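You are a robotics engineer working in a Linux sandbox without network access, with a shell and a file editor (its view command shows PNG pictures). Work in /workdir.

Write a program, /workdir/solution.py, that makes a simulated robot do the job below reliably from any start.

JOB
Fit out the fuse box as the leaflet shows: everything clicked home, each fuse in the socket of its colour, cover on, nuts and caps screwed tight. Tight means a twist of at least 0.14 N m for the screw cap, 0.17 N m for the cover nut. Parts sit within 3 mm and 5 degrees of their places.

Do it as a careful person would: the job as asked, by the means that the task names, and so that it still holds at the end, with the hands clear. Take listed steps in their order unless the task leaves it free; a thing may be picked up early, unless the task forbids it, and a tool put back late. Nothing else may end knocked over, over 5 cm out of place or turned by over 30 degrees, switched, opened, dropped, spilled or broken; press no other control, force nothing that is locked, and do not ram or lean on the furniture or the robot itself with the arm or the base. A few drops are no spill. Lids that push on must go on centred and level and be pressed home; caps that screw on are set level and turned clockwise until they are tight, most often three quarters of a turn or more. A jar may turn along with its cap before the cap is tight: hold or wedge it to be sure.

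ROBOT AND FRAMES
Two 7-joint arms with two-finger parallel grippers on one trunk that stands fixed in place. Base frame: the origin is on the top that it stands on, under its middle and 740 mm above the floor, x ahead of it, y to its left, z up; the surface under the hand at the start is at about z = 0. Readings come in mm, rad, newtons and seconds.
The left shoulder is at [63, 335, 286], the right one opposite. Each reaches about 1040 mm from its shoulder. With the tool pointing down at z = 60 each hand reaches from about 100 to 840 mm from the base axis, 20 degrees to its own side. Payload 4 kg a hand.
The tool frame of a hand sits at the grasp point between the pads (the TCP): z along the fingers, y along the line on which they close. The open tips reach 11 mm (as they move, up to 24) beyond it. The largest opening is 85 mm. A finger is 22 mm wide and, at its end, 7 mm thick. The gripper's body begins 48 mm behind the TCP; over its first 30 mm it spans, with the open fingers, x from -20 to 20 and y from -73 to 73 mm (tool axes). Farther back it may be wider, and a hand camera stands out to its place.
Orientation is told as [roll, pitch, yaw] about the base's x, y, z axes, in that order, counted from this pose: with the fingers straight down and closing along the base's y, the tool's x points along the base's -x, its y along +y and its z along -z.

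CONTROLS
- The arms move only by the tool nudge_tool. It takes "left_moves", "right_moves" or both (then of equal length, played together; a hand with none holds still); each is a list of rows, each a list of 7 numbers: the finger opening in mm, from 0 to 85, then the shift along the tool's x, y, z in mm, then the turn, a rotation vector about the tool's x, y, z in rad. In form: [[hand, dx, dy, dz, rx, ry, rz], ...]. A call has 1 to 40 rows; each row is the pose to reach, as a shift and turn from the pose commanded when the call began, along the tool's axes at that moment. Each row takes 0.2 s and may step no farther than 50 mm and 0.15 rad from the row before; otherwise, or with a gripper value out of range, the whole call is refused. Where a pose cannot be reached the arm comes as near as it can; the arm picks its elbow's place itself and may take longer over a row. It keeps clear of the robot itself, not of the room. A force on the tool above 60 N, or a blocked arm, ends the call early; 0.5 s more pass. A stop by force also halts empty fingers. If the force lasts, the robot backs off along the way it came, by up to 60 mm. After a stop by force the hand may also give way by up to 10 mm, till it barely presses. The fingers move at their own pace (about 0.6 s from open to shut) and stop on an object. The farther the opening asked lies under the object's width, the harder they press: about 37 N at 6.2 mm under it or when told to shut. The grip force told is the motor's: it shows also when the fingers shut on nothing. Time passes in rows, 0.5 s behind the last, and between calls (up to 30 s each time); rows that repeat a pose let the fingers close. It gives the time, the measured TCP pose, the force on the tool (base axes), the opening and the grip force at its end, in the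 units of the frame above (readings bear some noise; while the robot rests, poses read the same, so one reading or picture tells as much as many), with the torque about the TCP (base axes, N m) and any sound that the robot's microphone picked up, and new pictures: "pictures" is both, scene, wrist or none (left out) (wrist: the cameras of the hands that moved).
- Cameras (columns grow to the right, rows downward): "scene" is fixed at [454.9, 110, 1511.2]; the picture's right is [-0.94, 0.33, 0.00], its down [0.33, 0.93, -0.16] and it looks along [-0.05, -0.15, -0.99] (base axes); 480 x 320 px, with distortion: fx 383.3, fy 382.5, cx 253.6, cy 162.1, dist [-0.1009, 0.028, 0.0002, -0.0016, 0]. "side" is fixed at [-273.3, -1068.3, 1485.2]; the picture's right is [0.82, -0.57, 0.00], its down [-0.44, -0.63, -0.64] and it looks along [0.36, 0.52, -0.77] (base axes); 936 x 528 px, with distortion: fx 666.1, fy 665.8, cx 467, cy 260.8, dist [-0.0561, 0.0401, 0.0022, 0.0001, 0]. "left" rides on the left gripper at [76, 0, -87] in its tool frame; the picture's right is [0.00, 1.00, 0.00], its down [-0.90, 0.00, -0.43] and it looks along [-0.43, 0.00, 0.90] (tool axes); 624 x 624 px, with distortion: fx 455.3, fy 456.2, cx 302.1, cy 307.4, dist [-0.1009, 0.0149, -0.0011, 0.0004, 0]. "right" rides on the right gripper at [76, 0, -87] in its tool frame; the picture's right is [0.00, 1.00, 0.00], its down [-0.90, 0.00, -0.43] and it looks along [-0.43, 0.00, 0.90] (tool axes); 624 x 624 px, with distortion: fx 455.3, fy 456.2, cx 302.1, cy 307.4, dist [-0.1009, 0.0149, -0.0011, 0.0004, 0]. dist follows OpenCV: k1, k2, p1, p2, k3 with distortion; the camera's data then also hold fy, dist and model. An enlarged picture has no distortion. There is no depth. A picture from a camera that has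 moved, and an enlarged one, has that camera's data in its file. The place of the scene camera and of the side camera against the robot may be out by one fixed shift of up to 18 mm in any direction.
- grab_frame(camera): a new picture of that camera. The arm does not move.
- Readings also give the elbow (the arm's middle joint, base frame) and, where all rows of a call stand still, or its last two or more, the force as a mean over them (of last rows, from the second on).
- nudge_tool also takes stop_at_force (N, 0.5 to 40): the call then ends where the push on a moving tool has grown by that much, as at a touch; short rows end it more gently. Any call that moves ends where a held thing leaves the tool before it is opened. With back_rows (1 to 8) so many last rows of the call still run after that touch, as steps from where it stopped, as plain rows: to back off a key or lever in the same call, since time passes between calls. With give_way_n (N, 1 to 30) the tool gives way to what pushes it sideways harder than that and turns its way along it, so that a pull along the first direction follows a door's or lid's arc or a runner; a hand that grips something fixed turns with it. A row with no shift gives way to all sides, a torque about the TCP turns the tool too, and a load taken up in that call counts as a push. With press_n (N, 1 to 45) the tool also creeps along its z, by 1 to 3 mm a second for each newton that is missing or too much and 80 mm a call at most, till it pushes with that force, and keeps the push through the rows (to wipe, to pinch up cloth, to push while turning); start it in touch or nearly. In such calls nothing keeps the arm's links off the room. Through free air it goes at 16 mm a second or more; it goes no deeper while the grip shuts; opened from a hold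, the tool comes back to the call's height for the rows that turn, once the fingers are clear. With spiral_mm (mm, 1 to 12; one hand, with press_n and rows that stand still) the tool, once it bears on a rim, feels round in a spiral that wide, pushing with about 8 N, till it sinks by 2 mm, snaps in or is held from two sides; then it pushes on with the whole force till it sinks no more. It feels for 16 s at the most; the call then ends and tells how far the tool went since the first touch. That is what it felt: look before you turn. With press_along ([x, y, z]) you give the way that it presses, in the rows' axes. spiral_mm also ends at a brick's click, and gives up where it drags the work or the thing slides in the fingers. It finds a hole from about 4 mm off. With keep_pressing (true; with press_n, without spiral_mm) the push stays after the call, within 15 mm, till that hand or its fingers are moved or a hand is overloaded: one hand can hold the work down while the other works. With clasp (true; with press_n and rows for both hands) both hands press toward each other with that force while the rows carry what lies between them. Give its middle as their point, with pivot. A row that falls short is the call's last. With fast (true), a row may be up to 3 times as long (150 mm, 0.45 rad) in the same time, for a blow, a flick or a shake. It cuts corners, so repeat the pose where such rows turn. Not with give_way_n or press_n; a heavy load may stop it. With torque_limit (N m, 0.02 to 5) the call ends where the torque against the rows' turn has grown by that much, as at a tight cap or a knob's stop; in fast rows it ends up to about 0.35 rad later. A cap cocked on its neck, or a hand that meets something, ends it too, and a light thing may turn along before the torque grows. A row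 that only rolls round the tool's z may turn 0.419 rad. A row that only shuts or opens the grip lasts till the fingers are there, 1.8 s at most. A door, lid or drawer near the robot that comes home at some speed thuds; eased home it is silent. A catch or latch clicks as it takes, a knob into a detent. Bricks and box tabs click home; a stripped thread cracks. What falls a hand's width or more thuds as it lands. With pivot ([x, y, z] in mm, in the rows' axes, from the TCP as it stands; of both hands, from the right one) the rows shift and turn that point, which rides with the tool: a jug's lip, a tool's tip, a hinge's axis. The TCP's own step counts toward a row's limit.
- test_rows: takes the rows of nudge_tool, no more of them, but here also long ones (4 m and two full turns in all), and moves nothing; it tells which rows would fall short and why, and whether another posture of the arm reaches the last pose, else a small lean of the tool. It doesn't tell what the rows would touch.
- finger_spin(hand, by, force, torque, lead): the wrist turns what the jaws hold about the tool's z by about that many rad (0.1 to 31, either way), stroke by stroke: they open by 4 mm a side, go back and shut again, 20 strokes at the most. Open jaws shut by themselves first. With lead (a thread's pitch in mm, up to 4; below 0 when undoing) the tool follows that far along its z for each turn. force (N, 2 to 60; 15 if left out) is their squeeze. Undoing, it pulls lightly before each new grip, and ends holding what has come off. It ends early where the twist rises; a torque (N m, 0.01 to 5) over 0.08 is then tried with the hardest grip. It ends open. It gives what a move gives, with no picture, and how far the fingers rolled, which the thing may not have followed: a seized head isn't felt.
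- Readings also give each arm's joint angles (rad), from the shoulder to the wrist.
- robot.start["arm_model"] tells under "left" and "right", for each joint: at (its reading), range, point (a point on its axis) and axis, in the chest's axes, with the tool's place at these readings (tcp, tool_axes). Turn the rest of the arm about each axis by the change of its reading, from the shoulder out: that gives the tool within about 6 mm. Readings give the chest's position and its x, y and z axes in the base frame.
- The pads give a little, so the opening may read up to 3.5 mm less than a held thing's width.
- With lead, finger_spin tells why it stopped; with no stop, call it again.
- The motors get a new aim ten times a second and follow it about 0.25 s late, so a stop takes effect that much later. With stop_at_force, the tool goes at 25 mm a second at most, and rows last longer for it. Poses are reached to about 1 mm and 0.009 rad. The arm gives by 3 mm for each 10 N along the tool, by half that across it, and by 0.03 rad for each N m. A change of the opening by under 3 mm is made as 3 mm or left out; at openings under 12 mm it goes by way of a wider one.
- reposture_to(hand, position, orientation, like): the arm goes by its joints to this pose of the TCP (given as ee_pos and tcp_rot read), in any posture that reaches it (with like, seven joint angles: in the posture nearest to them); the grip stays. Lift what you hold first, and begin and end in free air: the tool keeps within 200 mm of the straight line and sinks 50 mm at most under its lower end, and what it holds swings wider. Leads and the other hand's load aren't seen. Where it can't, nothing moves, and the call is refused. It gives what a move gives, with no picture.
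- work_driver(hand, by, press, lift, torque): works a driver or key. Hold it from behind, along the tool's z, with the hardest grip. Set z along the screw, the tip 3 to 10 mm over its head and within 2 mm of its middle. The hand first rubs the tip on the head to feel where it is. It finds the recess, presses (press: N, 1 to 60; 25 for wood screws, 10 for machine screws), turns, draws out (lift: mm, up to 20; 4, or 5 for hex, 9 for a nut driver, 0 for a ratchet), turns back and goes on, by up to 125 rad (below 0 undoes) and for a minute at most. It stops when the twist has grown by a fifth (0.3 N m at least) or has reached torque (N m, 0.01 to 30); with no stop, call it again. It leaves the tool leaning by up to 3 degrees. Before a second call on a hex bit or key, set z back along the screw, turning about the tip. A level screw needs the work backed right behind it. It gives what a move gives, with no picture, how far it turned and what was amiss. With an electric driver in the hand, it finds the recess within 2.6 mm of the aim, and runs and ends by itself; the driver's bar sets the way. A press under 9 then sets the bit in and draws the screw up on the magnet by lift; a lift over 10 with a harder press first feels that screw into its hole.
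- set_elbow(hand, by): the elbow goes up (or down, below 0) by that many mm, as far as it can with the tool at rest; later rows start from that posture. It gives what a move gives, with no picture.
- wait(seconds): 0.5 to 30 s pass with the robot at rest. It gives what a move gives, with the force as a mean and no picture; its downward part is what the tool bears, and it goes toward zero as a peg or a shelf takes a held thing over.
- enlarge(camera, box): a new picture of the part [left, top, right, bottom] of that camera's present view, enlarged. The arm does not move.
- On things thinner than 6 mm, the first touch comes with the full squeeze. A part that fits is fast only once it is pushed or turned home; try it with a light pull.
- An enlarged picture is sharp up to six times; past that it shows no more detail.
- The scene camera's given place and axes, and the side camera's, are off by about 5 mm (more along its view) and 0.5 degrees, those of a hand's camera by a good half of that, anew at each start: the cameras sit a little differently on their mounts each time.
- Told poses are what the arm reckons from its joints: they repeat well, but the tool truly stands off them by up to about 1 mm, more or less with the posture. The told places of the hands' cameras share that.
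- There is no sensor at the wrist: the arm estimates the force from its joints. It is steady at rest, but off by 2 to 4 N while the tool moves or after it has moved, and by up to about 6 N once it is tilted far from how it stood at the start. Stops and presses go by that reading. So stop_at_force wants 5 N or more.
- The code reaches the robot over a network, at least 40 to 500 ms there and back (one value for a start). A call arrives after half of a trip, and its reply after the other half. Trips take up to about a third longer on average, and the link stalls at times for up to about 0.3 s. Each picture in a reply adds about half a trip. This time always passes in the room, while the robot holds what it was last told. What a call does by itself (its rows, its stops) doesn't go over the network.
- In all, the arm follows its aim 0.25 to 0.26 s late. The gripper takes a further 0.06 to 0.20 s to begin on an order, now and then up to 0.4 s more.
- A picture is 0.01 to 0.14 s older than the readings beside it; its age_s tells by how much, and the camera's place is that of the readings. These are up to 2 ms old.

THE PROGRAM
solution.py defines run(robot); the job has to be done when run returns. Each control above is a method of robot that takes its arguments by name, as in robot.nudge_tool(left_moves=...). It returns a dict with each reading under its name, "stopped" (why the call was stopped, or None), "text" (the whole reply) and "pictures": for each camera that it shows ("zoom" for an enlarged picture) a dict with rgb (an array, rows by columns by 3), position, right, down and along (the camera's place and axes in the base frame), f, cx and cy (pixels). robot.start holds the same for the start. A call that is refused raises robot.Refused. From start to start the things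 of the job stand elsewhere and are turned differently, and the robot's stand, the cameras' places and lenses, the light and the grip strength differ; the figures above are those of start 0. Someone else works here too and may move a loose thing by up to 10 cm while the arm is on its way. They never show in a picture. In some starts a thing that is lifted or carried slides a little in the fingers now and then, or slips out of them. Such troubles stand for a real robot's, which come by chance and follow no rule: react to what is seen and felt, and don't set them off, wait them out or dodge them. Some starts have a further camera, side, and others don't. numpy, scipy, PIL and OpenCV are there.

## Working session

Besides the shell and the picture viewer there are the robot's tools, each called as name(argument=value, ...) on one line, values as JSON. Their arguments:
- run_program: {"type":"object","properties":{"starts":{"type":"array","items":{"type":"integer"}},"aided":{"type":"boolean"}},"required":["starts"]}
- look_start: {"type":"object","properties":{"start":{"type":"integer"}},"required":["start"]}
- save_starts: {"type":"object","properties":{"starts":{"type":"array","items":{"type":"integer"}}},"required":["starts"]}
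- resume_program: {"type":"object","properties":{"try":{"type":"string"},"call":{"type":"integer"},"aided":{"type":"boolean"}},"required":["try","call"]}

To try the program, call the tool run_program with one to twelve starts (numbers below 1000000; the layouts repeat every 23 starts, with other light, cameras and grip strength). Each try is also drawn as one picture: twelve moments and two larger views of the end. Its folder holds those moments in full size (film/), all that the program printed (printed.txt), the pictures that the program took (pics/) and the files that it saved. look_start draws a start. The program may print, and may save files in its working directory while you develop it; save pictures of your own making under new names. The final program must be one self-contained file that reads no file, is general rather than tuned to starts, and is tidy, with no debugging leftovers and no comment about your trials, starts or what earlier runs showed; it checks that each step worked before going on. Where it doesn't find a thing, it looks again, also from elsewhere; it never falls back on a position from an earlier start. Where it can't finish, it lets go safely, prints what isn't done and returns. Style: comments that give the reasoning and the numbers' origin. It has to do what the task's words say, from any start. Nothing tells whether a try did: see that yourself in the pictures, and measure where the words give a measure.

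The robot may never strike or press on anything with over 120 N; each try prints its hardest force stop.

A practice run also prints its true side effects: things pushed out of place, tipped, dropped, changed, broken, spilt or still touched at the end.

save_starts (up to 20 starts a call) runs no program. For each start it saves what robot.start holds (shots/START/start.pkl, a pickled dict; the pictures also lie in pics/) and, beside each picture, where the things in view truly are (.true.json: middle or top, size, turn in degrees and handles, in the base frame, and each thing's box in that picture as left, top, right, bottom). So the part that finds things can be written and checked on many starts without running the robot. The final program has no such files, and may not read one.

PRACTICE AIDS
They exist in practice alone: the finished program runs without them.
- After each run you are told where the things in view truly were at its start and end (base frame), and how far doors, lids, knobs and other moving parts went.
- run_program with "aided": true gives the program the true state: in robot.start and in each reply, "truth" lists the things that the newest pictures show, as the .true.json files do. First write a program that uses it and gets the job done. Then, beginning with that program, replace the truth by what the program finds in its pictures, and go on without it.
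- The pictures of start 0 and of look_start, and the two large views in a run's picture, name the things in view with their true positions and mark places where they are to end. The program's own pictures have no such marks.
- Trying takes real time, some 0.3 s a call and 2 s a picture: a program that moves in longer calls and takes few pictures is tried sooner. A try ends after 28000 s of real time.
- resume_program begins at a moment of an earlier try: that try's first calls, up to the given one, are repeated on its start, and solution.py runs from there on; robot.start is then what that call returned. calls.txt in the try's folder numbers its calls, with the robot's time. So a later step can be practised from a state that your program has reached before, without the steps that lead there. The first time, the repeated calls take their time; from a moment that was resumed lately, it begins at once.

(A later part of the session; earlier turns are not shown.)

```bash
cd /workdir; cat src/d_vision.py src/e_chain.py src/f_room.py
```

```text
# -------------------------------------------------------------------------------- vision

class Camera:
    """What has been learnt about one hand's camera."""

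    def __init__(self):
        self.mount = np.eye(4)  # its true pose relative to the told one
        self.wood_tints = []

    def colours(self, rgb):
        """For each colour class, how well each pixel fits it (0 to 1), and the same for wood.

        Exposure and colour cast vary, so the bench's wood is the reference.  In log ratios,
        red = log R/G and blue = log B/G, wood lies at (0.25, -0.31) from a neutral grey; the
        limits are set between the spreads of the parts' faces in pictures of all lightings.
        """
        r, g, b = np.moveaxis(np.log(cv2.GaussianBlur(rgb.astype(np.float32), (0, 0), 0.8) + 3), 2, 0)
        red, blue = r - g, b - g
        woody = (red > 0.17) & (red < 0.45) & (np.abs(red + blue + 0.07) < 0.12) & (g > 3.4)
        if woody.mean() > 0.15 or not self.wood_tints:
            self.wood_tints.append([np.median(red[woody]), np.median(blue[woody])])
        tint = np.median(self.wood_tints, 0).astype(np.float32)
        red, blue = red - tint[0] + 0.25, blue - tint[1] - 0.31
        warmth, yellowness = red - blue, -red - blue
        wood = (np.abs(warmth - 0.56) < 0.2) & (np.abs(yellowness - 0.06) < 0.09) & (g > 3.2)
        light = g - np.median(g[wood] if wood.mean() > 0.02 else g - 0.6)

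        maps = np.full((ANY + 1,) + g.shape, 0.5, np.float32)
        maps[RED] = ramp(red, 0.36, 0.5) * ramp(-yellowness, 0.12, 0.3)
        # Green blurred into wood is a dark olive; bright pixels of that hue are glaring brass.
        olive = ramp(yellowness, 0.11, 0.19) * ramp(-red, -0.12, -0.02) * ramp(-light, -0.3, -0.1)
        maps[GREEN] = np.maximum(ramp(-red, 0.08, 0.2) * ramp(-blue, -0.02, 0.12), olive)
        maps[BLUE] = ramp(blue, 0.06, 0.18)
        maps[YELLOW] = ramp(yellowness, 0.11, 0.19) * ramp(red, -0.16, -0.06)
        plain = 1 - maps[:WHITE].max(0)
        grey = plain * ramp(-warmth, -0.4, -0.25)
        # A white part's shaded sides are grey: they count neither for it nor against it.
        maps[WHITE] = grey * (0.5 + 0.5 * ramp(light, 0.05, 0.4))
        maps[BLACK] = np.maximum(grey * ramp(-light, -0.45, -0.15), plain * ramp(-light, 0.7, 1.1))
        maps[HOLE] = 1 - maps[WHITE]
        return maps, wood


def camera_pose(picture):
    axes = np.c_[picture["right"], picture["down"], picture["along"]]
    return pose(picture["position"], Rotation.from_matrix(axes).as_matrix())


class View:
    """One picture, undistorted.  in_front are the robot's own balls at that moment."""

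    def __init__(self, picture, camera, in_front):
        self.focal = np.array([picture["f"], picture["fy"]])
        self.middle = np.array([picture["cx"], picture["cy"]])
        K = np.array([[self.focal[0], 0, self.middle[0]], [0, self.focal[1], self.middle[1]], [0, 0, 1]])
        rgb = cv2.undistort(picture["rgb"], K, np.array(picture["dist"]))
        self.size = np.array(rgb.shape[1::-1])
        self.smooth = cv2.GaussianBlur(rgb.astype(np.float32), (0, 0), 0.7)
        self.maps, self.wood = camera.colours(rgb)
        self.told = camera_pose(picture)
        self.camera, self.in_front = camera, in_front
        self.blocked = np.zeros(rgb.shape[:2], np.uint8)
        sphere = unit(np.array([p for p in itertools.product((-1, 0, 1), repeat=3) if any(p)]))
        for ball in in_front:
            self.paint(self.blocked, ball[:3] + (ball[3] * 1.05 + 0.5) * sphere)

    @property
    def T(self):
        return self.told @ self.camera.mount

    @property
    def eye(self):
        return self.T[:3, 3]

    def depth(self, points):
        return (points - self.eye) @ self.T[:3, 2]

    def project(self, points):
        T = self.T
        local = (points - T[:3, 3]) @ T[:3, :3]
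        return local[..., :2] / np.maximum(local[..., 2:], 1) * self.focal + self.middle

    def on_level(self, pixels, height):
        """Where the rays through pixels come down to a height."""
        xy = (np.asarray(pixels, float) - self.middle) / self.focal
        rays = np.concatenate([xy, np.ones(xy.shape[:-1] + (1,))], -1) @ self.T[:3, :3].T
        return self.eye + rays * (height - self.eye[2]) / np.minimum(rays[..., 2:], -1e-3)

    def lookup(self, pixels):
        """Array indices of pixels, and whether they lie in the picture."""
        inside = ((pixels > 2) & (pixels < self.size - 3)).all(-1)
        ij = np.clip(pixels + 0.5, 0, self.size - 1).astype(int)
        return (ij[..., 1], ij[..., 0]), inside

    def open_to(self, points):
        """Whether points are in the picture and not behind the robot."""
        index, inside = self.lookup(self.project(points))
        return inside & (self.blocked[index] == 0)

    def paint(self, mask, points):
        """Fill the picture of the convex hull of points."""
        points = points[self.depth(points) > 15]
        if len(points) > 2:
            pixels = np.clip(self.project(points), -5000, 5000).round().astype(np.int32)
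            cv2.fillConvexPoly(mask, cv2.convexHull(pixels), 1)

    def outline_mask(self, things):
        """Mask of the pixels that show one of things, and two more all round for the blur."""
        mask = np.zeros_like(self.blocked)
        for thing in things:
            for corners in thing.shape.corners():
                self.paint(mask, placed(thing.T, corners))
        return cv2.dilate(mask, np.ones((5, 5), np.uint8))

    def taken_by(self, things):
        """Mask of the pixels that show the robot or one of things."""
        return (self.outline_mask(things) | self.blocked) > 0

    def unhidden(self, points, things):
        """Whether the lines of sight to points pass all things, tried at growing steps."""
        steps = np.array([1.5, 3, 5, 8, 12, 17, 23, 30, 39, 50, 63, 80, 100])
        probes = points[:, None] + unit(self.eye - points)[:, None] * steps[:, None]
        seen = self.open_to(points)
        for thing in things:
            seen[seen] = thing.distance(probes[seen], 0.01).min(1, initial=1) > -0.05
        return seen

    def nearest_edges(self, pixels, normals, reach):
        """Offsets along normals to the most likely edge within reach, and whether there is one."""
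        steps = np.arange(-reach - 1, reach + 1.01, 0.5)
        line = pixels[:, None] + steps[:, None] * normals[:, None]
        along = normals[:, None, ::-1] * [1, -1]
        profile = np.mean([cv2.remap(self.smooth, (line + o * along).astype(np.float32), None,
                                     cv2.INTER_LINEAR) for o in (-1.5, 0, 1.5)], 0)
        # Contrast per pixel, relative to the brightness there; grain stays under 0.04.
        slope = length(profile[:, 2:] - profile[:, :-2]) / (profile.mean((1, 2)) + 25)[:, None]
        before, here, after = slope[:, :-2], slope[:, 1:-1], slope[:, 2:]
        peaks = np.where((here >= after) & (here > before), here, 0)
        steps = steps[2:-2]
        best = (np.minimum(peaks, 0.25) * np.exp(-1.4 * (steps / reach) ** 2)).argmax(1)
        at = np.arange(len(best)), best
        bend = np.minimum(before[at] - 2 * here[at] + after[at], -1e-9)
        return steps[best] + 0.25 * (before[at] - after[at]) / bend, peaks[at] > 0.05


ON_BENCH = np.array([20, 20, 0.4, 1e-4, 1e-4, 0.5])  # spreads for fit_edges: shifts, then turns
LEVEL = np.array([10, 10, 3, 0.004, 0.004, 0.05])
LOOSE = np.array([10, 10, 10, 0.3, 0.3, 0.3])


def fit_edges(views, shape, T, spread, reaches=(5, 3, 2), others=(), axes=np.eye(3)):
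    """Move a shape so that its edges lie on those of the pictures.

    spread is how far it may be from T, as standard deviations along and about axes.
    Returns the pose and the share of its visible edges that were found within a pixel.
    """
    moved, support = np.zeros(6), 0.0
    for reach in reaches:
        centre = placed(T, shape.centre)
        J, offsets, found = [], [], []
        for view in views:
            points, directions = shape.outline(placed(inverse(T), view.eye))
            points, directions = placed(T, points), directions @ T[:3, :3].T
            seen = view.unhidden(points, [Thing(shape, T), *others])
            points, directions = points[seen], directions[seen]
            if len(points) < 8:
                continue
            pixels = view.project(points)
            normals = unit(view.project(points + 0.1 * directions) - pixels + 1e-9)[:, ::-1] * [1, -1]
            motions = [*axes.T, *(np.cross(a, points - centre) for a in axes.T)]
            J.append(np.transpose([((view.project(points + 1e-4 * m) - pixels) * normals).sum(1) * 1e4
                                   for m in motions]))
            offset, ok = view.nearest_edges(pixels, normals, reach)
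            offsets.append(offset)
            found.append(ok)
        if not J:
            return T, 0.0
        J, offsets, found = np.vstack(J), np.concatenate(offsets), np.concatenate(found)
        # The edges' errors go together, so all of them count as one reading good to 0.15 px.
        step, weight = np.zeros(6), 1 / (0.15 ** 2 * len(J))
        for scale in (reach, reach / 2, reach / 3, reach / 4):
            w = weight * found / (1 + ((offsets - J @ step) / scale) ** 2) ** 2
            step = np.linalg.solve(J.T * w @ J + np.diag(spread ** -2.0),
                                   J.T * w @ offsets - moved / spread ** 2)
        moved += step
        T = twisted(T, centre, axes @ step[:3], axes @ step[3:])
        support = np.mean(found & (np.abs(offsets - J @ step) < 1))
    return T, support


def colour_match(view, shape, T, ignored):
    """For poses T: by how many pixels the shape's colours outweigh other ones where it would
    appear, how many of its pixels can be judged, and how many it covers."""
    points = placed(T, shape.skin)
    normals = shape.normal @ np.swapaxes(T[..., :3, :3], -1, -2)
    facing = np.maximum((normals * (view.eye - points)).sum(-1), 0)
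    area = shape.area * facing * view.focal.prod() / np.maximum(view.depth(points), 20) ** 3
    # The light comes from above: the colours of upright faces are less sure.
    area = area * (0.5 + 0.5 * np.maximum(normals[..., 2], 0)) * (shape.skin_colour != ANY)
    index, inside = view.lookup(view.project(points))
    judged = area * (inside & ~ignored[index])
    fit = 2 * view.maps[(shape.skin_colour, *index)] - 1
    return (judged * fit).sum(-1), judged.sum(-1), area.sum(-1)


def blobs(mask, smallest):
    """The pixels (column, row) of each connected patch of at least the smallest area."""
    count, labels, stats, _ = cv2.connectedComponentsWithStats(mask.astype(np.uint8))
    return [np.argwhere(labels == i)[:, ::-1] for i in range(1, count) if stats[i, 4] >= smallest]


def seeds(view, kind, ignored, wanted):
    """Points over the bench where a patch of its colour suggests a part of this kind."""
    mask = cv2.morphologyEx(((view.maps[kind.colour] > 0.55) & ~ignored).astype(np.uint8),
                            cv2.MORPH_OPEN, np.ones((2, 2), np.uint8))
    size = np.sort(kind.shape.high - kind.shape.low)
    places = []
    for patch in blobs(mask, 15):
        points = view.on_level(patch, size[0] / 2)
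        points = points[wanted(points)]
        if len(points) == 0:
            continue
        area = len(points) * (view.depth(points.mean(0)) / view.focal[0]) ** 2
        if area < 0.15 * size[0] * size[1] or area > 12 * size[1] * size[2]:
            continue
        # A patch too large for one part may be several that touch: try it cell by cell.
        pitch = 1e5 if area < 1.8 * size[1] * size[2] else 0.8 * size[1]
        _, cell, counts = np.unique((points[:, :2] - points[:, :2].min(0)) // pitch, axis=0,
                                    return_inverse=True, return_counts=True)
        places += [points[cell.ravel() == i].mean(0)
                   for i in np.flatnonzero(counts > 0.3 * counts.max())]
    return places


def match_at(view, kind, place, ignored, others, least_seen):
    """The part of this kind that best explains the picture round a point, with the number of
    pixels that it explains; or (None, 0).  least_seen is the share of it that must show."""
    shape, candidates = kind.shape, []
    around = np.array([(x, y, 0) for x in (-1, 0, 1) for y in (-1, 0, 1)])
    ray = place - view.eye
    for rest in kind.rests:
        spins = not (kind.is_round and abs(rest[2, 2]) > 0.9)
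        at = (view.eye + ray * (placed(rest, shape.centre)[2] - view.eye[2]) / ray[2]) * [1, 1, 0]
        # Each half turn is tried by itself, since most parts look much alike from both ends.
        for yaws in np.split(circle(24), 2) if spins else [np.zeros(1)]:
            best_at, stride = at, 0.25 * shape.radius
            for halving in range(5):
                T = pose((best_at + stride * around)[:, None], turn(2, yaws)) @ rest
                scores = colour_match(view, shape, T, ignored)[0]
                i, j = np.unravel_index(scores.argmax(), scores.shape)
                best_at, stride = best_at + stride * around[i], stride * 0.55
                yaws = yaws[j] + np.array([0, -0.17, 0.17] if spins else [0]) * 0.6 ** halving
            candidates.append((scores[i, j], T[i, j]))
    best, most = None, 0
    for score, T in candidates:
        if score < max(10, 0.7 * max(c[0] for c in candidates)):
            continue
        reach = np.clip(2.5 * view.focal[0] / view.depth(T[:3, 3]), 3, 9)  # 2.5 mm
        T, support = fit_edges([view], shape, T, ON_BENCH, (reach, 3, 2), others)
        score, judged, whole = colour_match(view, shape, T, ignored)
        # From afar a part on its head looks like one on its foot, which is far more common.
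        explained = score * support ** 2 * (0.8 if T[2, 2] < -0.9 else 1)
        if judged > least_seen * whole and explained > most:
            best, most = Part(kind, T, support * ramp(score / judged, 0.05, 0.45)), explained
    return best, most


def stands_alone(view, part, ignored):
    """Whether a part's colour ends at its outline, so that it isn't a piece of something larger."""
    inner = view.outline_mask([part])
    index = np.nonzero(cv2.dilate(inner, np.ones((7, 7), np.uint8)) > inner)
    return np.where(ignored[index], 0.4, view.maps[part.kind.colour][index] > 0.55).mean() < 0.25


GOOD = 0.5  # true matches come out over 0.6, chance ones under 0.4


def find_parts(view, kinds, known, wanted):
    """Parts of these kinds that lie on the bench in a picture, apart from the known things.
    wanted tells for points whether to search there."""
    ignored = view.taken_by(known)
    matches = [match_at(view, kind, place, ignored, known, 0.7)
               for kind in kinds for place in seeds(view, kind, ignored, wanted)]
    parts = []
    for part, _ in sorted(matches, key=lambda m: -m[1]):
        if part and part.quality > GOOD and stands_alone(view, part, ignored):
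            _, judged, whole = colour_match(view, part.shape, part.T, ignored)
            if judged > 0.6 * whole:  # else a better match has explained these pixels
                parts.append(part)
                ignored = ignored | view.taken_by([part])
    return parts


def find_box(view):
    """The box's pose, by the blue and green floors of its two bar pockets; or None."""
    def pockets(colour):
        return [view.on_level(patch, FLOOR).mean(0) for patch in
                blobs(cv2.dilate(((view.maps[colour] > 0.5) & (view.blocked == 0)).astype(np.uint8),
                                 np.ones((5, 5), np.uint8)), 200)]

    best, most = None, GOOD
    for blue, green in itertools.product(pockets(BLUE), pockets(GREEN)):
        if abs(length(green - blue) - 2 * POCKET_X) < 14:
            R = turn(2, np.arctan2(*(green - blue)[1::-1]))
            T = pose(((green + blue) / 2 - RAIL_Y * R[:, 1]) * [1, 1, 0], R)
            T, support = fit_edges([view], BOX, T, LEVEL * [1, 1, 2, 1, 1, 1], (10, 7, 5, 3, 2))
            if support > most:
                best, most = T, support
    return best


def read_labels(views, box):
    """The colours of the sockets from left to right, by the labels in front of them."""
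    patch = np.array(list(itertools.product(range(-10, 11, 2), (-3, 0, 3), [FLOOR + 0.3])))
    scores = np.zeros((len(SOCKET_AT), ANY + 1))
    for view, (i, (x, _)) in itertools.product(views, enumerate(SOCKET_AT)):
        points = placed(box, patch + [x, LABEL_Y, 0])
        points = points[view.unhidden(points, [Thing(BOX, box)])]
        scores[i] += view.maps[(slice(None), *view.lookup(view.project(points))[0])].sum(1)
    return max(itertools.permutations(FUSES), key=lambda order: scores[range(len(order)), order].sum())


# ---------------------------------------------------------------------------- kinematics

SWIVELS = np.radians(np.arange(-90, 91, 10))  # the elbow's places round the shoulder-wrist line
LIMIT_MARGIN = 0.06  # rad kept from each joint's end, for the robot's own small corrections


class Chain:
    """One arm's kinematics, from the model that the robot gives at the start."""

    def __init__(self, start, hand):
        model = start["arm_model"][hand]
        # Undo the angles at which the model is given: the arm then stands straight up, with
        # the joints' axes along z and y by turns.
        T, points, axes = pose(start["chest position"]), [], []
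        for point, axis, angle in zip(np.array(model["point"]), unit(np.array(model["axis"])), model["at"]):
            points.append(placed(T, point))
            axes.append(T[:3, :3] @ axis)
            T = T @ twisted(np.eye(4), point, 0, -angle * axis)
        self.points = np.array(points + [placed(T, model["tcp"])])
        self.axis = np.abs(axes).argmax(1)
        self.sign = np.sign(np.array(axes)[range(7), self.axis])
        self.tool_axes = np.round(T[:3, :3] @ np.transpose(model["tool_axes"]))
        self.limits = np.array(model["range"])
        self.shoulder = np.r_[self.points[0, :2], self.points[1, 2]]
        self.upper_arm, self.forearm, self.hand = np.diff(self.points[1::2, 2])

    def frames(self, q):
        """For postures q (count x 7): the joints' points and axes, and the tool's poses."""
        R, points, axes = np.tile(np.eye(3), (len(q), 1, 1)), [np.tile(self.points[0], (len(q), 1))], []
        for i in range(7):
            axes.append(R[:, :, self.axis[i]] * self.sign[i])
            R = R @ turn(self.axis[i], q[:, i] * self.sign[i])
            points.append(points[i] + R @ (self.points[i + 1] - self.points[i]))
        return np.stack(points[:7], 1), np.stack(axes, 1), pose(points[7], R @ self.tool_axes)

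    def tool(self, q):
        return self.frames(np.atleast_2d(q))[2].reshape(np.shape(q)[:-1] + (4, 4))

    def margin(self, q):
        return np.minimum(q - self.limits[:, 0], self.limits[:, 1] - q).min(-1)

    def postures(self, T):
        """Rough postures that give the tool the pose T, and how awkward each is (in seconds,
        so that it can be weighed against travel).  The links' small offsets are left out."""
        line = T[:3, 3] - self.hand * T[:3, 2] - self.shoulder
        distance, u = length(line), unit(line)
        bend = (distance ** 2 - self.upper_arm ** 2 - self.forearm ** 2) / (2 * self.upper_arm * self.forearm)
        if abs(bend) > 1:
            return np.zeros((0, 7)), np.zeros(0)
        elbow = np.full(len(SWIVELS), np.arccos(bend))
        top = unit(UP - u[2] * u)
        out = np.cos(SWIVELS)[:, None] * top + np.sin(SWIVELS)[:, None] * np.cross(u, top)
        along = (self.upper_arm + self.forearm * bend) / distance
        z, y = along * u + np.sqrt(1 - along ** 2) * out, np.cross(out, u)
        upper = np.stack([np.cross(y, z), y, z], 2)
        wrist = np.swapaxes(upper @ turn(1, elbow), 1, 2) @ T[:3, :3] @ self.tool_axes.T

        def angles(R, side):  # about z, y and z again; there are two solutions
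            return np.c_[np.arctan2(side * R[:, 1, 2], side * R[:, 0, 2]),
                         side * np.arccos(np.clip(R[:, 2, 2], -1, 1)),
                         np.arctan2(side * R[:, 2, 1], -side * R[:, 2, 0])]

        q = np.vstack([np.c_[angles(upper, a), elbow, angles(wrist, b)]
                       for a in (1, -1) for b in (1, -1)]) * self.sign
        margin = self.margin(q)
        # The robot is most at ease with its elbow up and its joints well within their ranges.
        awkward = 8 * np.abs(np.tile(SWIVELS, 4)) + 40 * np.maximum(0.3 - margin, 0) + 6 * (np.abs(q[:, 2]) > 1.6)
        return q[margin > 0], awkward[margin > 0]

    def follow(self, q, poses):
        """The exact postures near q for each of poses, or None if one is out of reach."""
        q = np.tile(q, (len(poses), 1))
        for _ in range(6):
            points, axes, T = self.frames(q)
            # 300 mm count as much as 1 rad.
            error = np.c_[(poses - T)[:, :3, 3] / 300,
                          Rotation.from_matrix(poses[:, :3, :3] @ np.swapaxes(T[:, :3, :3], 1, 2)).as_rotvec()]
            J = np.concatenate([np.cross(axes, T[:, None, :3, 3] - points) / 300, axes], 2)
            q += (J @ np.linalg.solve(np.swapaxes(J, 1, 2) @ J + 1e-3 * np.eye(6), error[..., None]))[..., 0]
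        return q if length(error).max() < 0.003 and self.margin(q).min() > LIMIT_MARGIN else None

    def balls(self, q, carried):
        """For postures q: the column, the upper arm, the forearm and what the tool carries
        (balls in its frame), each as balls.  The radii take in the joints' housings."""
        points, _, T = self.frames(q)

        def link(a, b, count, radius):
            centres = np.linspace(a, b, count, axis=1)
            return np.concatenate([centres, np.full(centres.shape[:2] + (1,), radius)], 2)

        foot = np.tile(self.shoulder * [1, 1, 0], (len(q), 1))
        return (link(foot, points[:, 1], 9, 50), link(points[:, 1], points[:, 3], 10, 58),
                link(points[:, 3], points[:, 5], 8, 52), balls_at(T, carried))


def balls_at(T, balls):
    centres = placed(T, balls[:, :3])
    return np.concatenate([centres, np.broadcast_to(balls[:, 3:], centres.shape[:-1] + (1,))], -1)


def travel_time(q, to):
    """Seconds that reposture_to takes, as timed."""
    return 0.7 + 2.9 * np.abs(to - q).max(-1)


# ------------------------------------------------------------------------------ the room

# The robot's camera mast between the arms, as balls: foot, bracket, leaning pole and head.
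MAST = np.array([(0, 0, z, 50) for z in (5, 40)]
                + [(x, y, 97, 26) for x in range(-110, 66, 25) for y in (-12, 12)]
                + [(-23 - 0.237 * z, 0, 110 + z, 26) for z in range(0, 650, 25)]
                + [(-135, 0, 830, 80)], float)
BENCH_TOP = Thing(Body([block(3000, 3000, (-100, 0))]), np.eye(4))

# The bench's free top in the box's frame; the box is screwed to it.  Beyond it lie a wall at
# the left and at the back, and another job's things at the right.
BENCH_X, BENCH_Y = (-605, 800), (-432, 405)


def furniture(box):
    """The fixed things round the box, measured from pictures and made 10 mm or so larger."""
    leaflet = pose((0, 172, 0), turn(0, -0.515))  # it leans back; the block takes in its stand
    return [Thing(BOX, box),
            Thing(Body([block((201, 384), (50, 98), (0, 33))]), box),  # the empty fuse rack
            Thing(Body([block(222, (0, 60), (0, 355))]), box @ leaflet),
            Thing(Body([block(222, (200, BENCH_Y[1]), (0, 8))]), box),
            Thing(Body([block(60, (290, BENCH_Y[1]), (0, 200))]), box),
            Thing(Body([block((-900, BENCH_X[0]), 1500, (0, 2000))]), box),
            Thing(Body([block(1500, (BENCH_Y[1], 700), (0, 2000))]), box),
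            Thing(Body([block((BENCH_X[1], 1500), BENCH_Y, (0, 350))]), box)]


# Till the box is found, the arms keep over the leaflet's height and clear of the walls as
# they would be if the robot stood as near to them as the bench allows.
UNKNOWN_ROOM = [Thing(Body([solid]), np.eye(4)) for solid in (
    block((250, 1500), 1500, (0, 320)), block((630, 1500), 1500, (0, 2000)),
    block(1500, (420, 1500), (0, 2000)))]


def gap(balls, things, spheres, enough=30.0):
    """The least distance of each set of balls (... x count x 4) from things and from spheres
    (other balls); larger distances than enough are told as enough."""
    centres, radii = balls[..., :3], balls[..., 3]
    reach = radii.max() + enough
    low, high = centres.reshape(-1, 3).min(0) - reach, centres.reshape(-1, 3).max(0) + reach

    def near(centre, radius):
        return length(centre - np.clip(centre, low, high)) < radius

    least = np.full(radii.shape, enough)
    for thing in things:
        if near(thing.centre, thing.shape.radius):
            least = np.minimum(least, thing.distance(centres, radii + enough) - radii)
    for sphere in spheres[near(spheres[:, :3], spheres[:, 3])]:
        least = np.minimum(least, length(centres - sphere[:3]) - radii - sphere[3])
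    return least.min(-1)


def gap_between(balls, others):
    """The least distance between two sets of balls (count x ... x 4), for each count."""
    a, b = balls[:, :, None], others[:, None]
    return (length(a[..., :3] - b[..., :3]) - a[..., 3] - b[..., 3]).min((1, 2))


def in_sight(eye, points, balls):
    """Whether the lines from eye to points pass all balls."""
    rays = unit(points - eye)
    along = rays @ (balls[:, :3] - eye).T
    passes = length(balls[:, :3] - eye) ** 2 - along ** 2 > balls[:, 3] ** 2
    return (passes | (along < 0) | (along > length(points - eye)[:, None])).all(1)
```

```bash
cd /workdir; cat src/g_arm.py src/h_plan.py
```

```text
# ------------------------------------------------------------------------------- the arms

class Trouble(Exception):
    """A step did not work as planned; it can be tried again."""


class Arm:
    """One arm with its gripper and camera: its commands, and what it last read."""

    def __init__(self, robot, hand):
        self.robot, self.hand = robot, hand
        self.chain, self.camera = Chain(robot.start, hand), Camera()
        self.opening = WIDEST  # as commanded
        self.part = None  # the part in the fingers,
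        self.held = None  # its pose in the tool's frame,
        self.held_width = None  # and the opening at which they stopped on it
        self.box = None  # the box's pose as this arm reckons it
        self.heard = []
        self._read(robot.start)
        self.aim = self.T  # rows count from the commanded pose, which readings only come near
        self.camera_pose = inverse(self.T) @ camera_pose(robot.start["pictures"][hand])

    def _read(self, reply):
        def reading(name):
            return reply[f"{self.hand}_{name}"]

        self.T = pose(reading("ee_pos"), Rotation.from_euler("xyz", reading("tcp_rot")).as_matrix() @ TOOL_DOWN)
        self.q, self.width = np.array(reading("joint angles")), reading("opening")
        self.stopped = reply.get("stopped")
        self.heard.append(str(reply.get("heard")))

    def _check(self, reply):
        """Read a move's reply, and notice if the part has left the fingers."""
        self._read(reply)
        if self.part is None:
            return
        if abs(self.width - self.held_width) > 3 or "left the tool" in (self.stopped or ""):
            part, self.part = self.part, None
            part.doubted, self.aim = True, self.T
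            raise Trouble(f"the {part.kind} slipped out of the fingers")
        self.part.T = self.T @ self.held

    def carried(self):
        """The hand and its load, as balls in the tool's frame."""
        balls = hand_balls(self.width)
        return balls if self.part is None else np.vstack([balls, balls_at(self.held, self.part.kind.balls)])

    def balls(self):
        return np.hstack(self.chain.balls(self.q[None], self.carried()))[0]

    def go(self, q):
        """Move by the joints to a posture."""
        T = self.chain.tool(q)
        angles = Rotation.from_matrix(T[:3, :3] @ TOOL_DOWN).as_euler("xyz")
        reply = self.robot.reposture_to(hand=self.hand, position=T[:3, 3].tolist(),
                                        orientation=angles.tolist(), like=q.tolist())
        self._check(reply)
        self._arrive(T)

    def move(self, T, opening=None, step=30, touch=None):
        """Move the tool straight to the pose T, by step mm a row.  With touch, stop where it
        meets that force, and tell whether it did."""
        way = inverse(self.aim) @ T
        way = np.r_[way[:3, 3], Rotation.from_matrix(way[:3, :3]).as_rotvec()]
        count = int(min(40, max(length(way[:3]) / step, length(way[3:]) / 0.1) + 1))
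        self._nudge(np.linspace(way / count, way, count), opening, **{"stop_at_force": touch} if touch else {})
        if touch and "force on the tool changed" in (self.stopped or ""):
            self.aim = self.T
            return True
        self._arrive(T)
        return False

    def _arrive(self, T):
        # A pose out of reach doesn't stop a call, so the readings have to tell.
        if self.stopped or length((self.T - T)[:3, 3]) > 3 or angle_between(self.T, T) > 0.04:
            self.aim = self.T
            raise Trouble(f"the {self.hand} hand fell short of its aim ({self.stopped})")
        self.aim = T

    def _nudge(self, rows, opening=None, **options):
        self.opening = self.opening if opening is None else opening
        moves = [[float(self.opening), *row] for row in rows.tolist()]
        self._check(self.robot.nudge_tool(**{self.hand + "_moves": moves}, **options))

    def press(self, force, seconds=1.0, **options):
        """Push along the tool with a force."""
        self._nudge(np.zeros((round(seconds / 0.2), 6)), press_n=force, **options)
        self.aim = self.T

    def fingers(self, opening):
        self._nudge(np.zeros((1, 6)), opening)
        if self.stopped:
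            self.aim = self.T

    def grasp(self, part, width):
        self.fingers(0)
        # The pads' give takes up to 3.5 mm off the reading.
        if not -4 < self.width - width < 2:
            part.doubted = True
            raise Trouble(f"the fingers shut to {self.width} mm on a {part.kind} of {width} mm")
        # Shutting on it has brought the part to the middle between the pads and in line with them.
        self.part, self.held_width = part, self.width

    def release(self, opening):
        self.part = None
        self.fingers(opening)

    def spin(self, angle, torque, lead):
        """Screw what is between the fingers in by an angle at most, and end with them open.
        Returns the angle rolled and whether the torque was reached."""
        self.part = None
        reply = self.robot.finger_spin(hand=self.hand, by=angle, force=15, torque=torque, lead=lead)
        self._read(reply)
        self.aim, self.opening = self.T, self.width
        log("   spin", {k: v for k, v in reply.items() if not k.startswith(("left_", "right_", "chest", "text", "pict", "truth"))})  # dev
        return reply["fingers rolled"], "rose to the torque" in (self.stopped or "")

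    def picture(self, in_front):
        """A new picture; in_front are the balls of the robot's other parts."""
        reply = self.robot.grab_frame(camera=self.hand)
        links = self.chain.balls(self.q[None], hand_balls(self.width))
        return View(reply["pictures"][self.hand], self.camera, np.vstack([in_front, *np.hstack(links)]))


# ------------------------------------------------------------------------------ planning

# Out of the way: the arm stands nearly straight up over its own foot.
PARKED = np.array([0, -0.05, 0, 0.55, 0, 0.6, 0])
BACK = 110.0  # a part this far ahead of its grip is in the middle of the hand camera's picture
LIFT = 110.0  # lifted this far, a part passes over the tallest things (96 mm)
HAND_CHANGE = 12.0  # seconds that it takes to park one arm and bring out the other

# Places on the bench, 20 mm apart, as far as the arms reach.
CELLS = np.array(list(itertools.product(range(-260, 861, 20), range(-1060, 861, 20), [0])), float)


TAKE, LEAVE, FIT = range(3)  # what a visit is for


class Visit:
    """How an arm comes to a part that stands at a pose, to take it or to leave it there.

    free and laden are the tool's ways out from there, with open fingers and with the part;
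    q, q_free and q_laden are the postures there and at their outer ends.
    """

    def __init__(self, arm, grip, at, opening, lifts):
        self.arm, self.grip, self.at, self.opening = arm, grip, at, opening
        self.T = at @ grip.T
        back = self.T @ pose((0, 0, -BACK))
        self.free = [back] if back[2, 3] > 125 else [back, raised(back, 150 - back[2, 3])]
        self.laden = [raised(self.T, LIFT)] if lifts else self.free
        self.q = self.q_free = self.q_laden = None
        self.cost = self.ease = None  # in all, and for the hand's pose alone


def usable(tools):
    """Whether tool poses lean by 60 degrees at most, with the fingers closing on the level."""
    return (tools[..., 2, 2] < -0.48) & (np.abs(tools[..., 2, 1]) < 0.3)


def lean_cost(tools):
    """Leaning costs room and sureness; like all costs here it is reckoned in seconds."""
    return 8 * np.arccos(-tools[..., 2, 2].clip(-1, 1)) ** 2


class Planner:
    """Knows what stands where, and finds grips, postures and routes that keep clear of it."""

    def __init__(self, arms):
        self.arms, self.in_use = arms, None
        self.box, self.furniture, self.parts = None, UNKNOWN_ROOM, []
        self.chance = np.random.default_rng(0)
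        self.shunned = []  # arms with postures that have led to trouble

    def things(self, but=None):
        return self.furniture + [part for part in self.parts if part is not but]

    def other(self, arm):
        return self.arms[arm is self.arms[0]]

    def spheres(self, arm):
        """The rest of the robot while this arm works."""
        return np.vstack([MAST, *np.hstack(self.other(arm).chain.balls(PARKED[None], hand_balls(WIDEST)))])

    def on_bench(self, points, margin=0):
        x, y, _ = placed(inverse(self.box), points).T
        return ((x > BENCH_X[0] + margin) & (x < BENCH_X[1] - margin)
                & (y > BENCH_Y[0] + margin) & (y < BENCH_Y[1] - margin))

    @staticmethod
    def link_gap(links, things, spheres):
        """How far the arm's links keep from things, and its hand from the arm.  The elbow is
        the robot's to place, so 10 mm are taken off for its wandering."""
        column, upper_arm, forearm, hand = links
        return np.minimum(gap(np.hstack([upper_arm, forearm]), things, spheres, 40.0) - 10,
                          gap_between(hand, np.hstack([column, upper_arm[:, :6]])))

    def room_at(self, arm, q, spheres):
        """The clearance of the whole arm and its load in postures q."""
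        links, things = arm.chain.balls(q, arm.carried()), self.things(but=arm.part)
        return np.minimum(gap(links[3], things + [BENCH_TOP], spheres), self.link_gap(links, things, spheres))

    def posture(self, arm, T):
        """The handiest posture for a pose in free air, or None."""
        postures, awkward = arm.chain.postures(T)
        for i in np.argsort(awkward + travel_time(arm.q, postures))[:6]:
            q = arm.chain.follow(postures[i], T[None])
            if q is not None and self.room_at(arm, q, self.spheres(arm))[0] > 20:
                return q[0]
        return None

    def route(self, arm, goal, refused):
        """Postures by which the arm gets to the goal posture, the first not among refused.

        reposture_to moves all joints evenly, and wants the tool within 200 mm of the straight
        line and at most 50 mm under its lower end.  This is a search for the quickest such
        legs, through raised and random postures, each leg checked when it comes up.
        """
        chain, spheres = arm.chain, np.vstack([MAST, self.other(arm).balls()])

        def passable(a, b):
            q = np.linspace(a, b, int(np.abs(b - a).max() / 0.03) + 3)
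            tcp = chain.tool(q)[:, :3, 3]
            way = unit(tcp[-1] - tcp[0] + 1e-6)
            nearest = tcp[0] + np.outer(np.clip((tcp - tcp[0]) @ way, 0, length(tcp[-1] - tcp[0])), way)
            if length(tcp - nearest).max() > 170 or tcp[:, 2].min() < min(tcp[0, 2], tcp[-1, 2]) - 30:
                return False
            room = self.room_at(arm, q, spheres)
            # Near an end that has less than 15 mm of room, that has to do.
            needed = np.min([np.full(len(q), 15.0)]
                            + [room[i] - 3 + 0.1 * length(tcp - tcp[i]) for i, end in ((0, a), (-1, b))
                               if end is arm.q or end is goal], 0)
            return (room > needed).all()

        ends = np.array([arm.q, goal])
        lifted = [chain.follow(q, raised(chain.tool(q), np.array([height]))) for q in ends for height in (70, 160, 280)]
        # Joints 2, 4 and 6 straighten the arm upward, where it can swing round freely.
        line = np.linspace(*ends, 5)
        upward = (PARKED - line) * [0, 1, 0, 1, 0, 1, 0]
        vias = np.vstack([line[1:-1], *(q for q in lifted if q is not None),
                          *(line + share * upward for share in (0.25, 0.5, 1)),
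                          np.repeat(line + 0.2 * upward, 12, 0) + self.chance.normal(0, 0.3, (60, 7))])
        vias = vias[(chain.margin(vias) > 0.1) & (self.room_at(arm, vias, spheres) > 20)]
        stops, reached = [arm.q, goal, *vias], set()
        queue = [(0.0, 0.0, [0])]
        while queue:
            _, time, path = heapq.heappop(queue)
            here = stops[path[-1]]
            if path[-1] in reached or len(path) > 1 and not passable(stops[path[-2]], here):
                continue
            if len(path) == 2 and any(np.array_equal(here, q) for q in refused):
                continue
            if here is goal:
                return [stops[i] for i in path[1:]]
            reached.add(path[-1])
            for i, q in enumerate(stops):
                if i not in reached:
                    then = time + travel_time(here, q)
                    heapq.heappush(queue, (then + (q is not goal) * travel_time(q, goal), then, path + [i]))
        raise Trouble(f"the {arm.hand} arm finds no clear way")

    def visit(self, arm, part, grip, poses, coming_from, purpose):
        """The best visit to the part in this grip, standing at one of poses; or None."""
        things, spheres = self.things(but=part), self.spheres(arm)
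        tools = poses @ grip.T
        poses, tools = poses[usable(tools)], tools[usable(tools)]
        if len(poses) == 0:
            return None

        def room(balls, offsets):
            if purpose == FIT:  # there the tips are meant to come close to the part's seat
                balls = balls[balls[:, 3] > 4]
            return gap(balls_at(offsets, balls), things, spheres, 10.0).min(0)

        steps = np.array([0, 8, 18, 30, 45, 65, 85, BACK])
        backing = tools @ pose(np.outer(-steps, UP))[:, None]
        shut = hand_balls(grip.width, padding=3)
        lifts = room(shut, raised(tools, steps[:, None] * LIFT / BACK)) > 1.5
        # 8 mm a side round the part if there is room, else 4.
        openings = np.minimum(grip.width + np.array([16, 8]), WIDEST)
        rooms = np.array([room(hand_balls(o, padding=3), backing) for o in openings])
        narrow = rooms[1] > rooms[0] + 2
        clear = np.minimum(rooms[narrow.astype(int), range(len(tools))], room(shut, tools[None]))
        clear = np.where(gap(balls_at(tools, shut), [BENCH_TOP], MAST) > 0.3, clear, 0)
        costs = lean_cost(tools) + 1.5 * np.maximum(8 - clear, 0) + 2 * narrow + 4 * ~lifts
        if purpose == TAKE:
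            # The camera has to see the part, and judges its place best from above.
            line = np.linspace(placed(inverse(grip.T), part.shape.centre), arm.camera_pose[:3, 3] - BACK * UP, 12)
            costs += 15 * (room(np.c_[line, np.zeros(12)], tools[None]) <= 0)
            costs += 15 * np.maximum((tools @ arm.camera_pose)[:, 2, 2] + 0.7, 0)

        options = []
        for i in np.flatnonzero(clear > 1.5):
            postures, awkward = arm.chain.postures(tools[i])
            total = costs[i] + awkward + travel_time(coming_from, postures)
            for shunning, q in self.shunned:
                total += 15 * (shunning is arm) * (np.abs(postures - q).max(1) < 0.5)
            options += [(total[j], i, postures[j]) for j in np.argsort(total)[:3]]
        for cost, i, q in sorted(options, key=lambda option: option[0])[:16]:
            visit = Visit(arm, grip, poses[i], openings[int(narrow[i])], lifts[i])
            q = arm.chain.follow(q, np.array([visit.T, visit.free[0], visit.free[-1], visit.laden[-1]]))
            if q is not None and self.link_gap(arm.chain.balls(q, shut), things, spheres).min() > 12:
                visit.q, _, visit.q_free, visit.q_laden = q
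                visit.cost, visit.ease = cost, costs[i]
                return visit
        return None

    def transfer(self, picks, part, targets, purpose):
        """The best of picks for taking the part to one of the target poses, with the visit
        that leaves it there; or None."""
        def least_cost(pick):
            return pick.cost + HAND_CHANGE * (pick.arm is not self.in_use)

        best, least = None, np.inf
        for pick in sorted(picks, key=least_cost):
            if least_cost(pick) + lean_cost(targets @ pick.grip.T).min() < least:
                place = self.visit(pick.arm, part, pick.grip, targets, pick.q_laden, purpose)
                if place and least_cost(pick) + place.cost < least:
                    best, least = (pick, place), least_cost(pick) + place.cost
        return best

    def picks(self, part, ways, T):
        """The visits that can take the part from the pose T, in ways (pairs of arm and grip)."""
        poses = part.kind.equivalents(T)
        return filter(None, (self.visit(arm, part, grip, poses, arm.q, TAKE) for arm, grip in ways))

    def free_spots(self, part, near):
        """Places on the bench with room for a part and the fingers, the handiest first."""
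        cells = CELLS[self.on_bench(CELLS, 70)]
        feet = np.array([[*arm.chain.shoulder[:2], 10, 130] for arm in self.arms])
        radius = length(part.shape.high[:2] - part.shape.centre[:2])
        room = gap(np.c_[cells + 5 * UP, np.full(len(cells), radius)][:, None],
                   self.things(but=part), np.vstack([MAST, feet]), 70.0)
        cost = length(cells - part.centre) + length(cells - near) - 6 * room
        spots = []
        for i in np.argsort(cost):
            if room[i] > 25 and all(length(cells[i] - spot) > 70 for spot in spots):
                spots.append(cells[i])
        return spots[:20]

    def plan(self, part, goal):
        """The next pick and place for a part, and whether that takes it to its goal.

        A part goes into the box upright, held from straight above.  If it can't be taken like
        that where it is, it is first put on a free spot, as near to upright as it can be."""
        kind, goals = part.kind, part.kind.equivalents(goal)
        every_way = list(itertools.product(self.arms, kind.grips))
        finishing = [(arm, grip) for arm, grip in every_way
                     if grip.fits and self.visit(arm, part, grip, goals, arm.q, FIT)]
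        if not finishing:
            raise Trouble(f"no hand reaches the place of the {kind}")
        direct = self.transfer(self.picks(part, finishing, part.T), part, goals, FIT)
        if direct:
            return *direct, True
        picks, spots = list(self.picks(part, every_way, part.T)), self.free_spots(part, goal[:3, 3])
        standing_up = [(arm, grip) for arm, grip in every_way if usable(grip.T)]
        for rest in sorted(kind.rests, key=lambda T: -T[2, 2]):
            able = [pick for pick in picks if usable(rest @ pick.grip.T)]
            onward = finishing if rest[2, 2] > 0.9 else standing_up
            for spot in spots if able else ():
                # It has to be easy to go on from there.
                targets = pose(spot, turn(2, circle(12))) @ rest
                easy = np.array([any(pick.ease < 8 for pick in self.picks(part, onward, T))
                                 for T in (targets[:1] if kind.is_round and rest[2, 2] > 0.9 else targets)])
                aside = easy.any() and self.transfer(able, part, targets[np.resize(easy, 12)], LEAVE)
                if aside:
                    return *aside, False
        raise Trouble(f"the {kind} can't be gripped where it is")
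```

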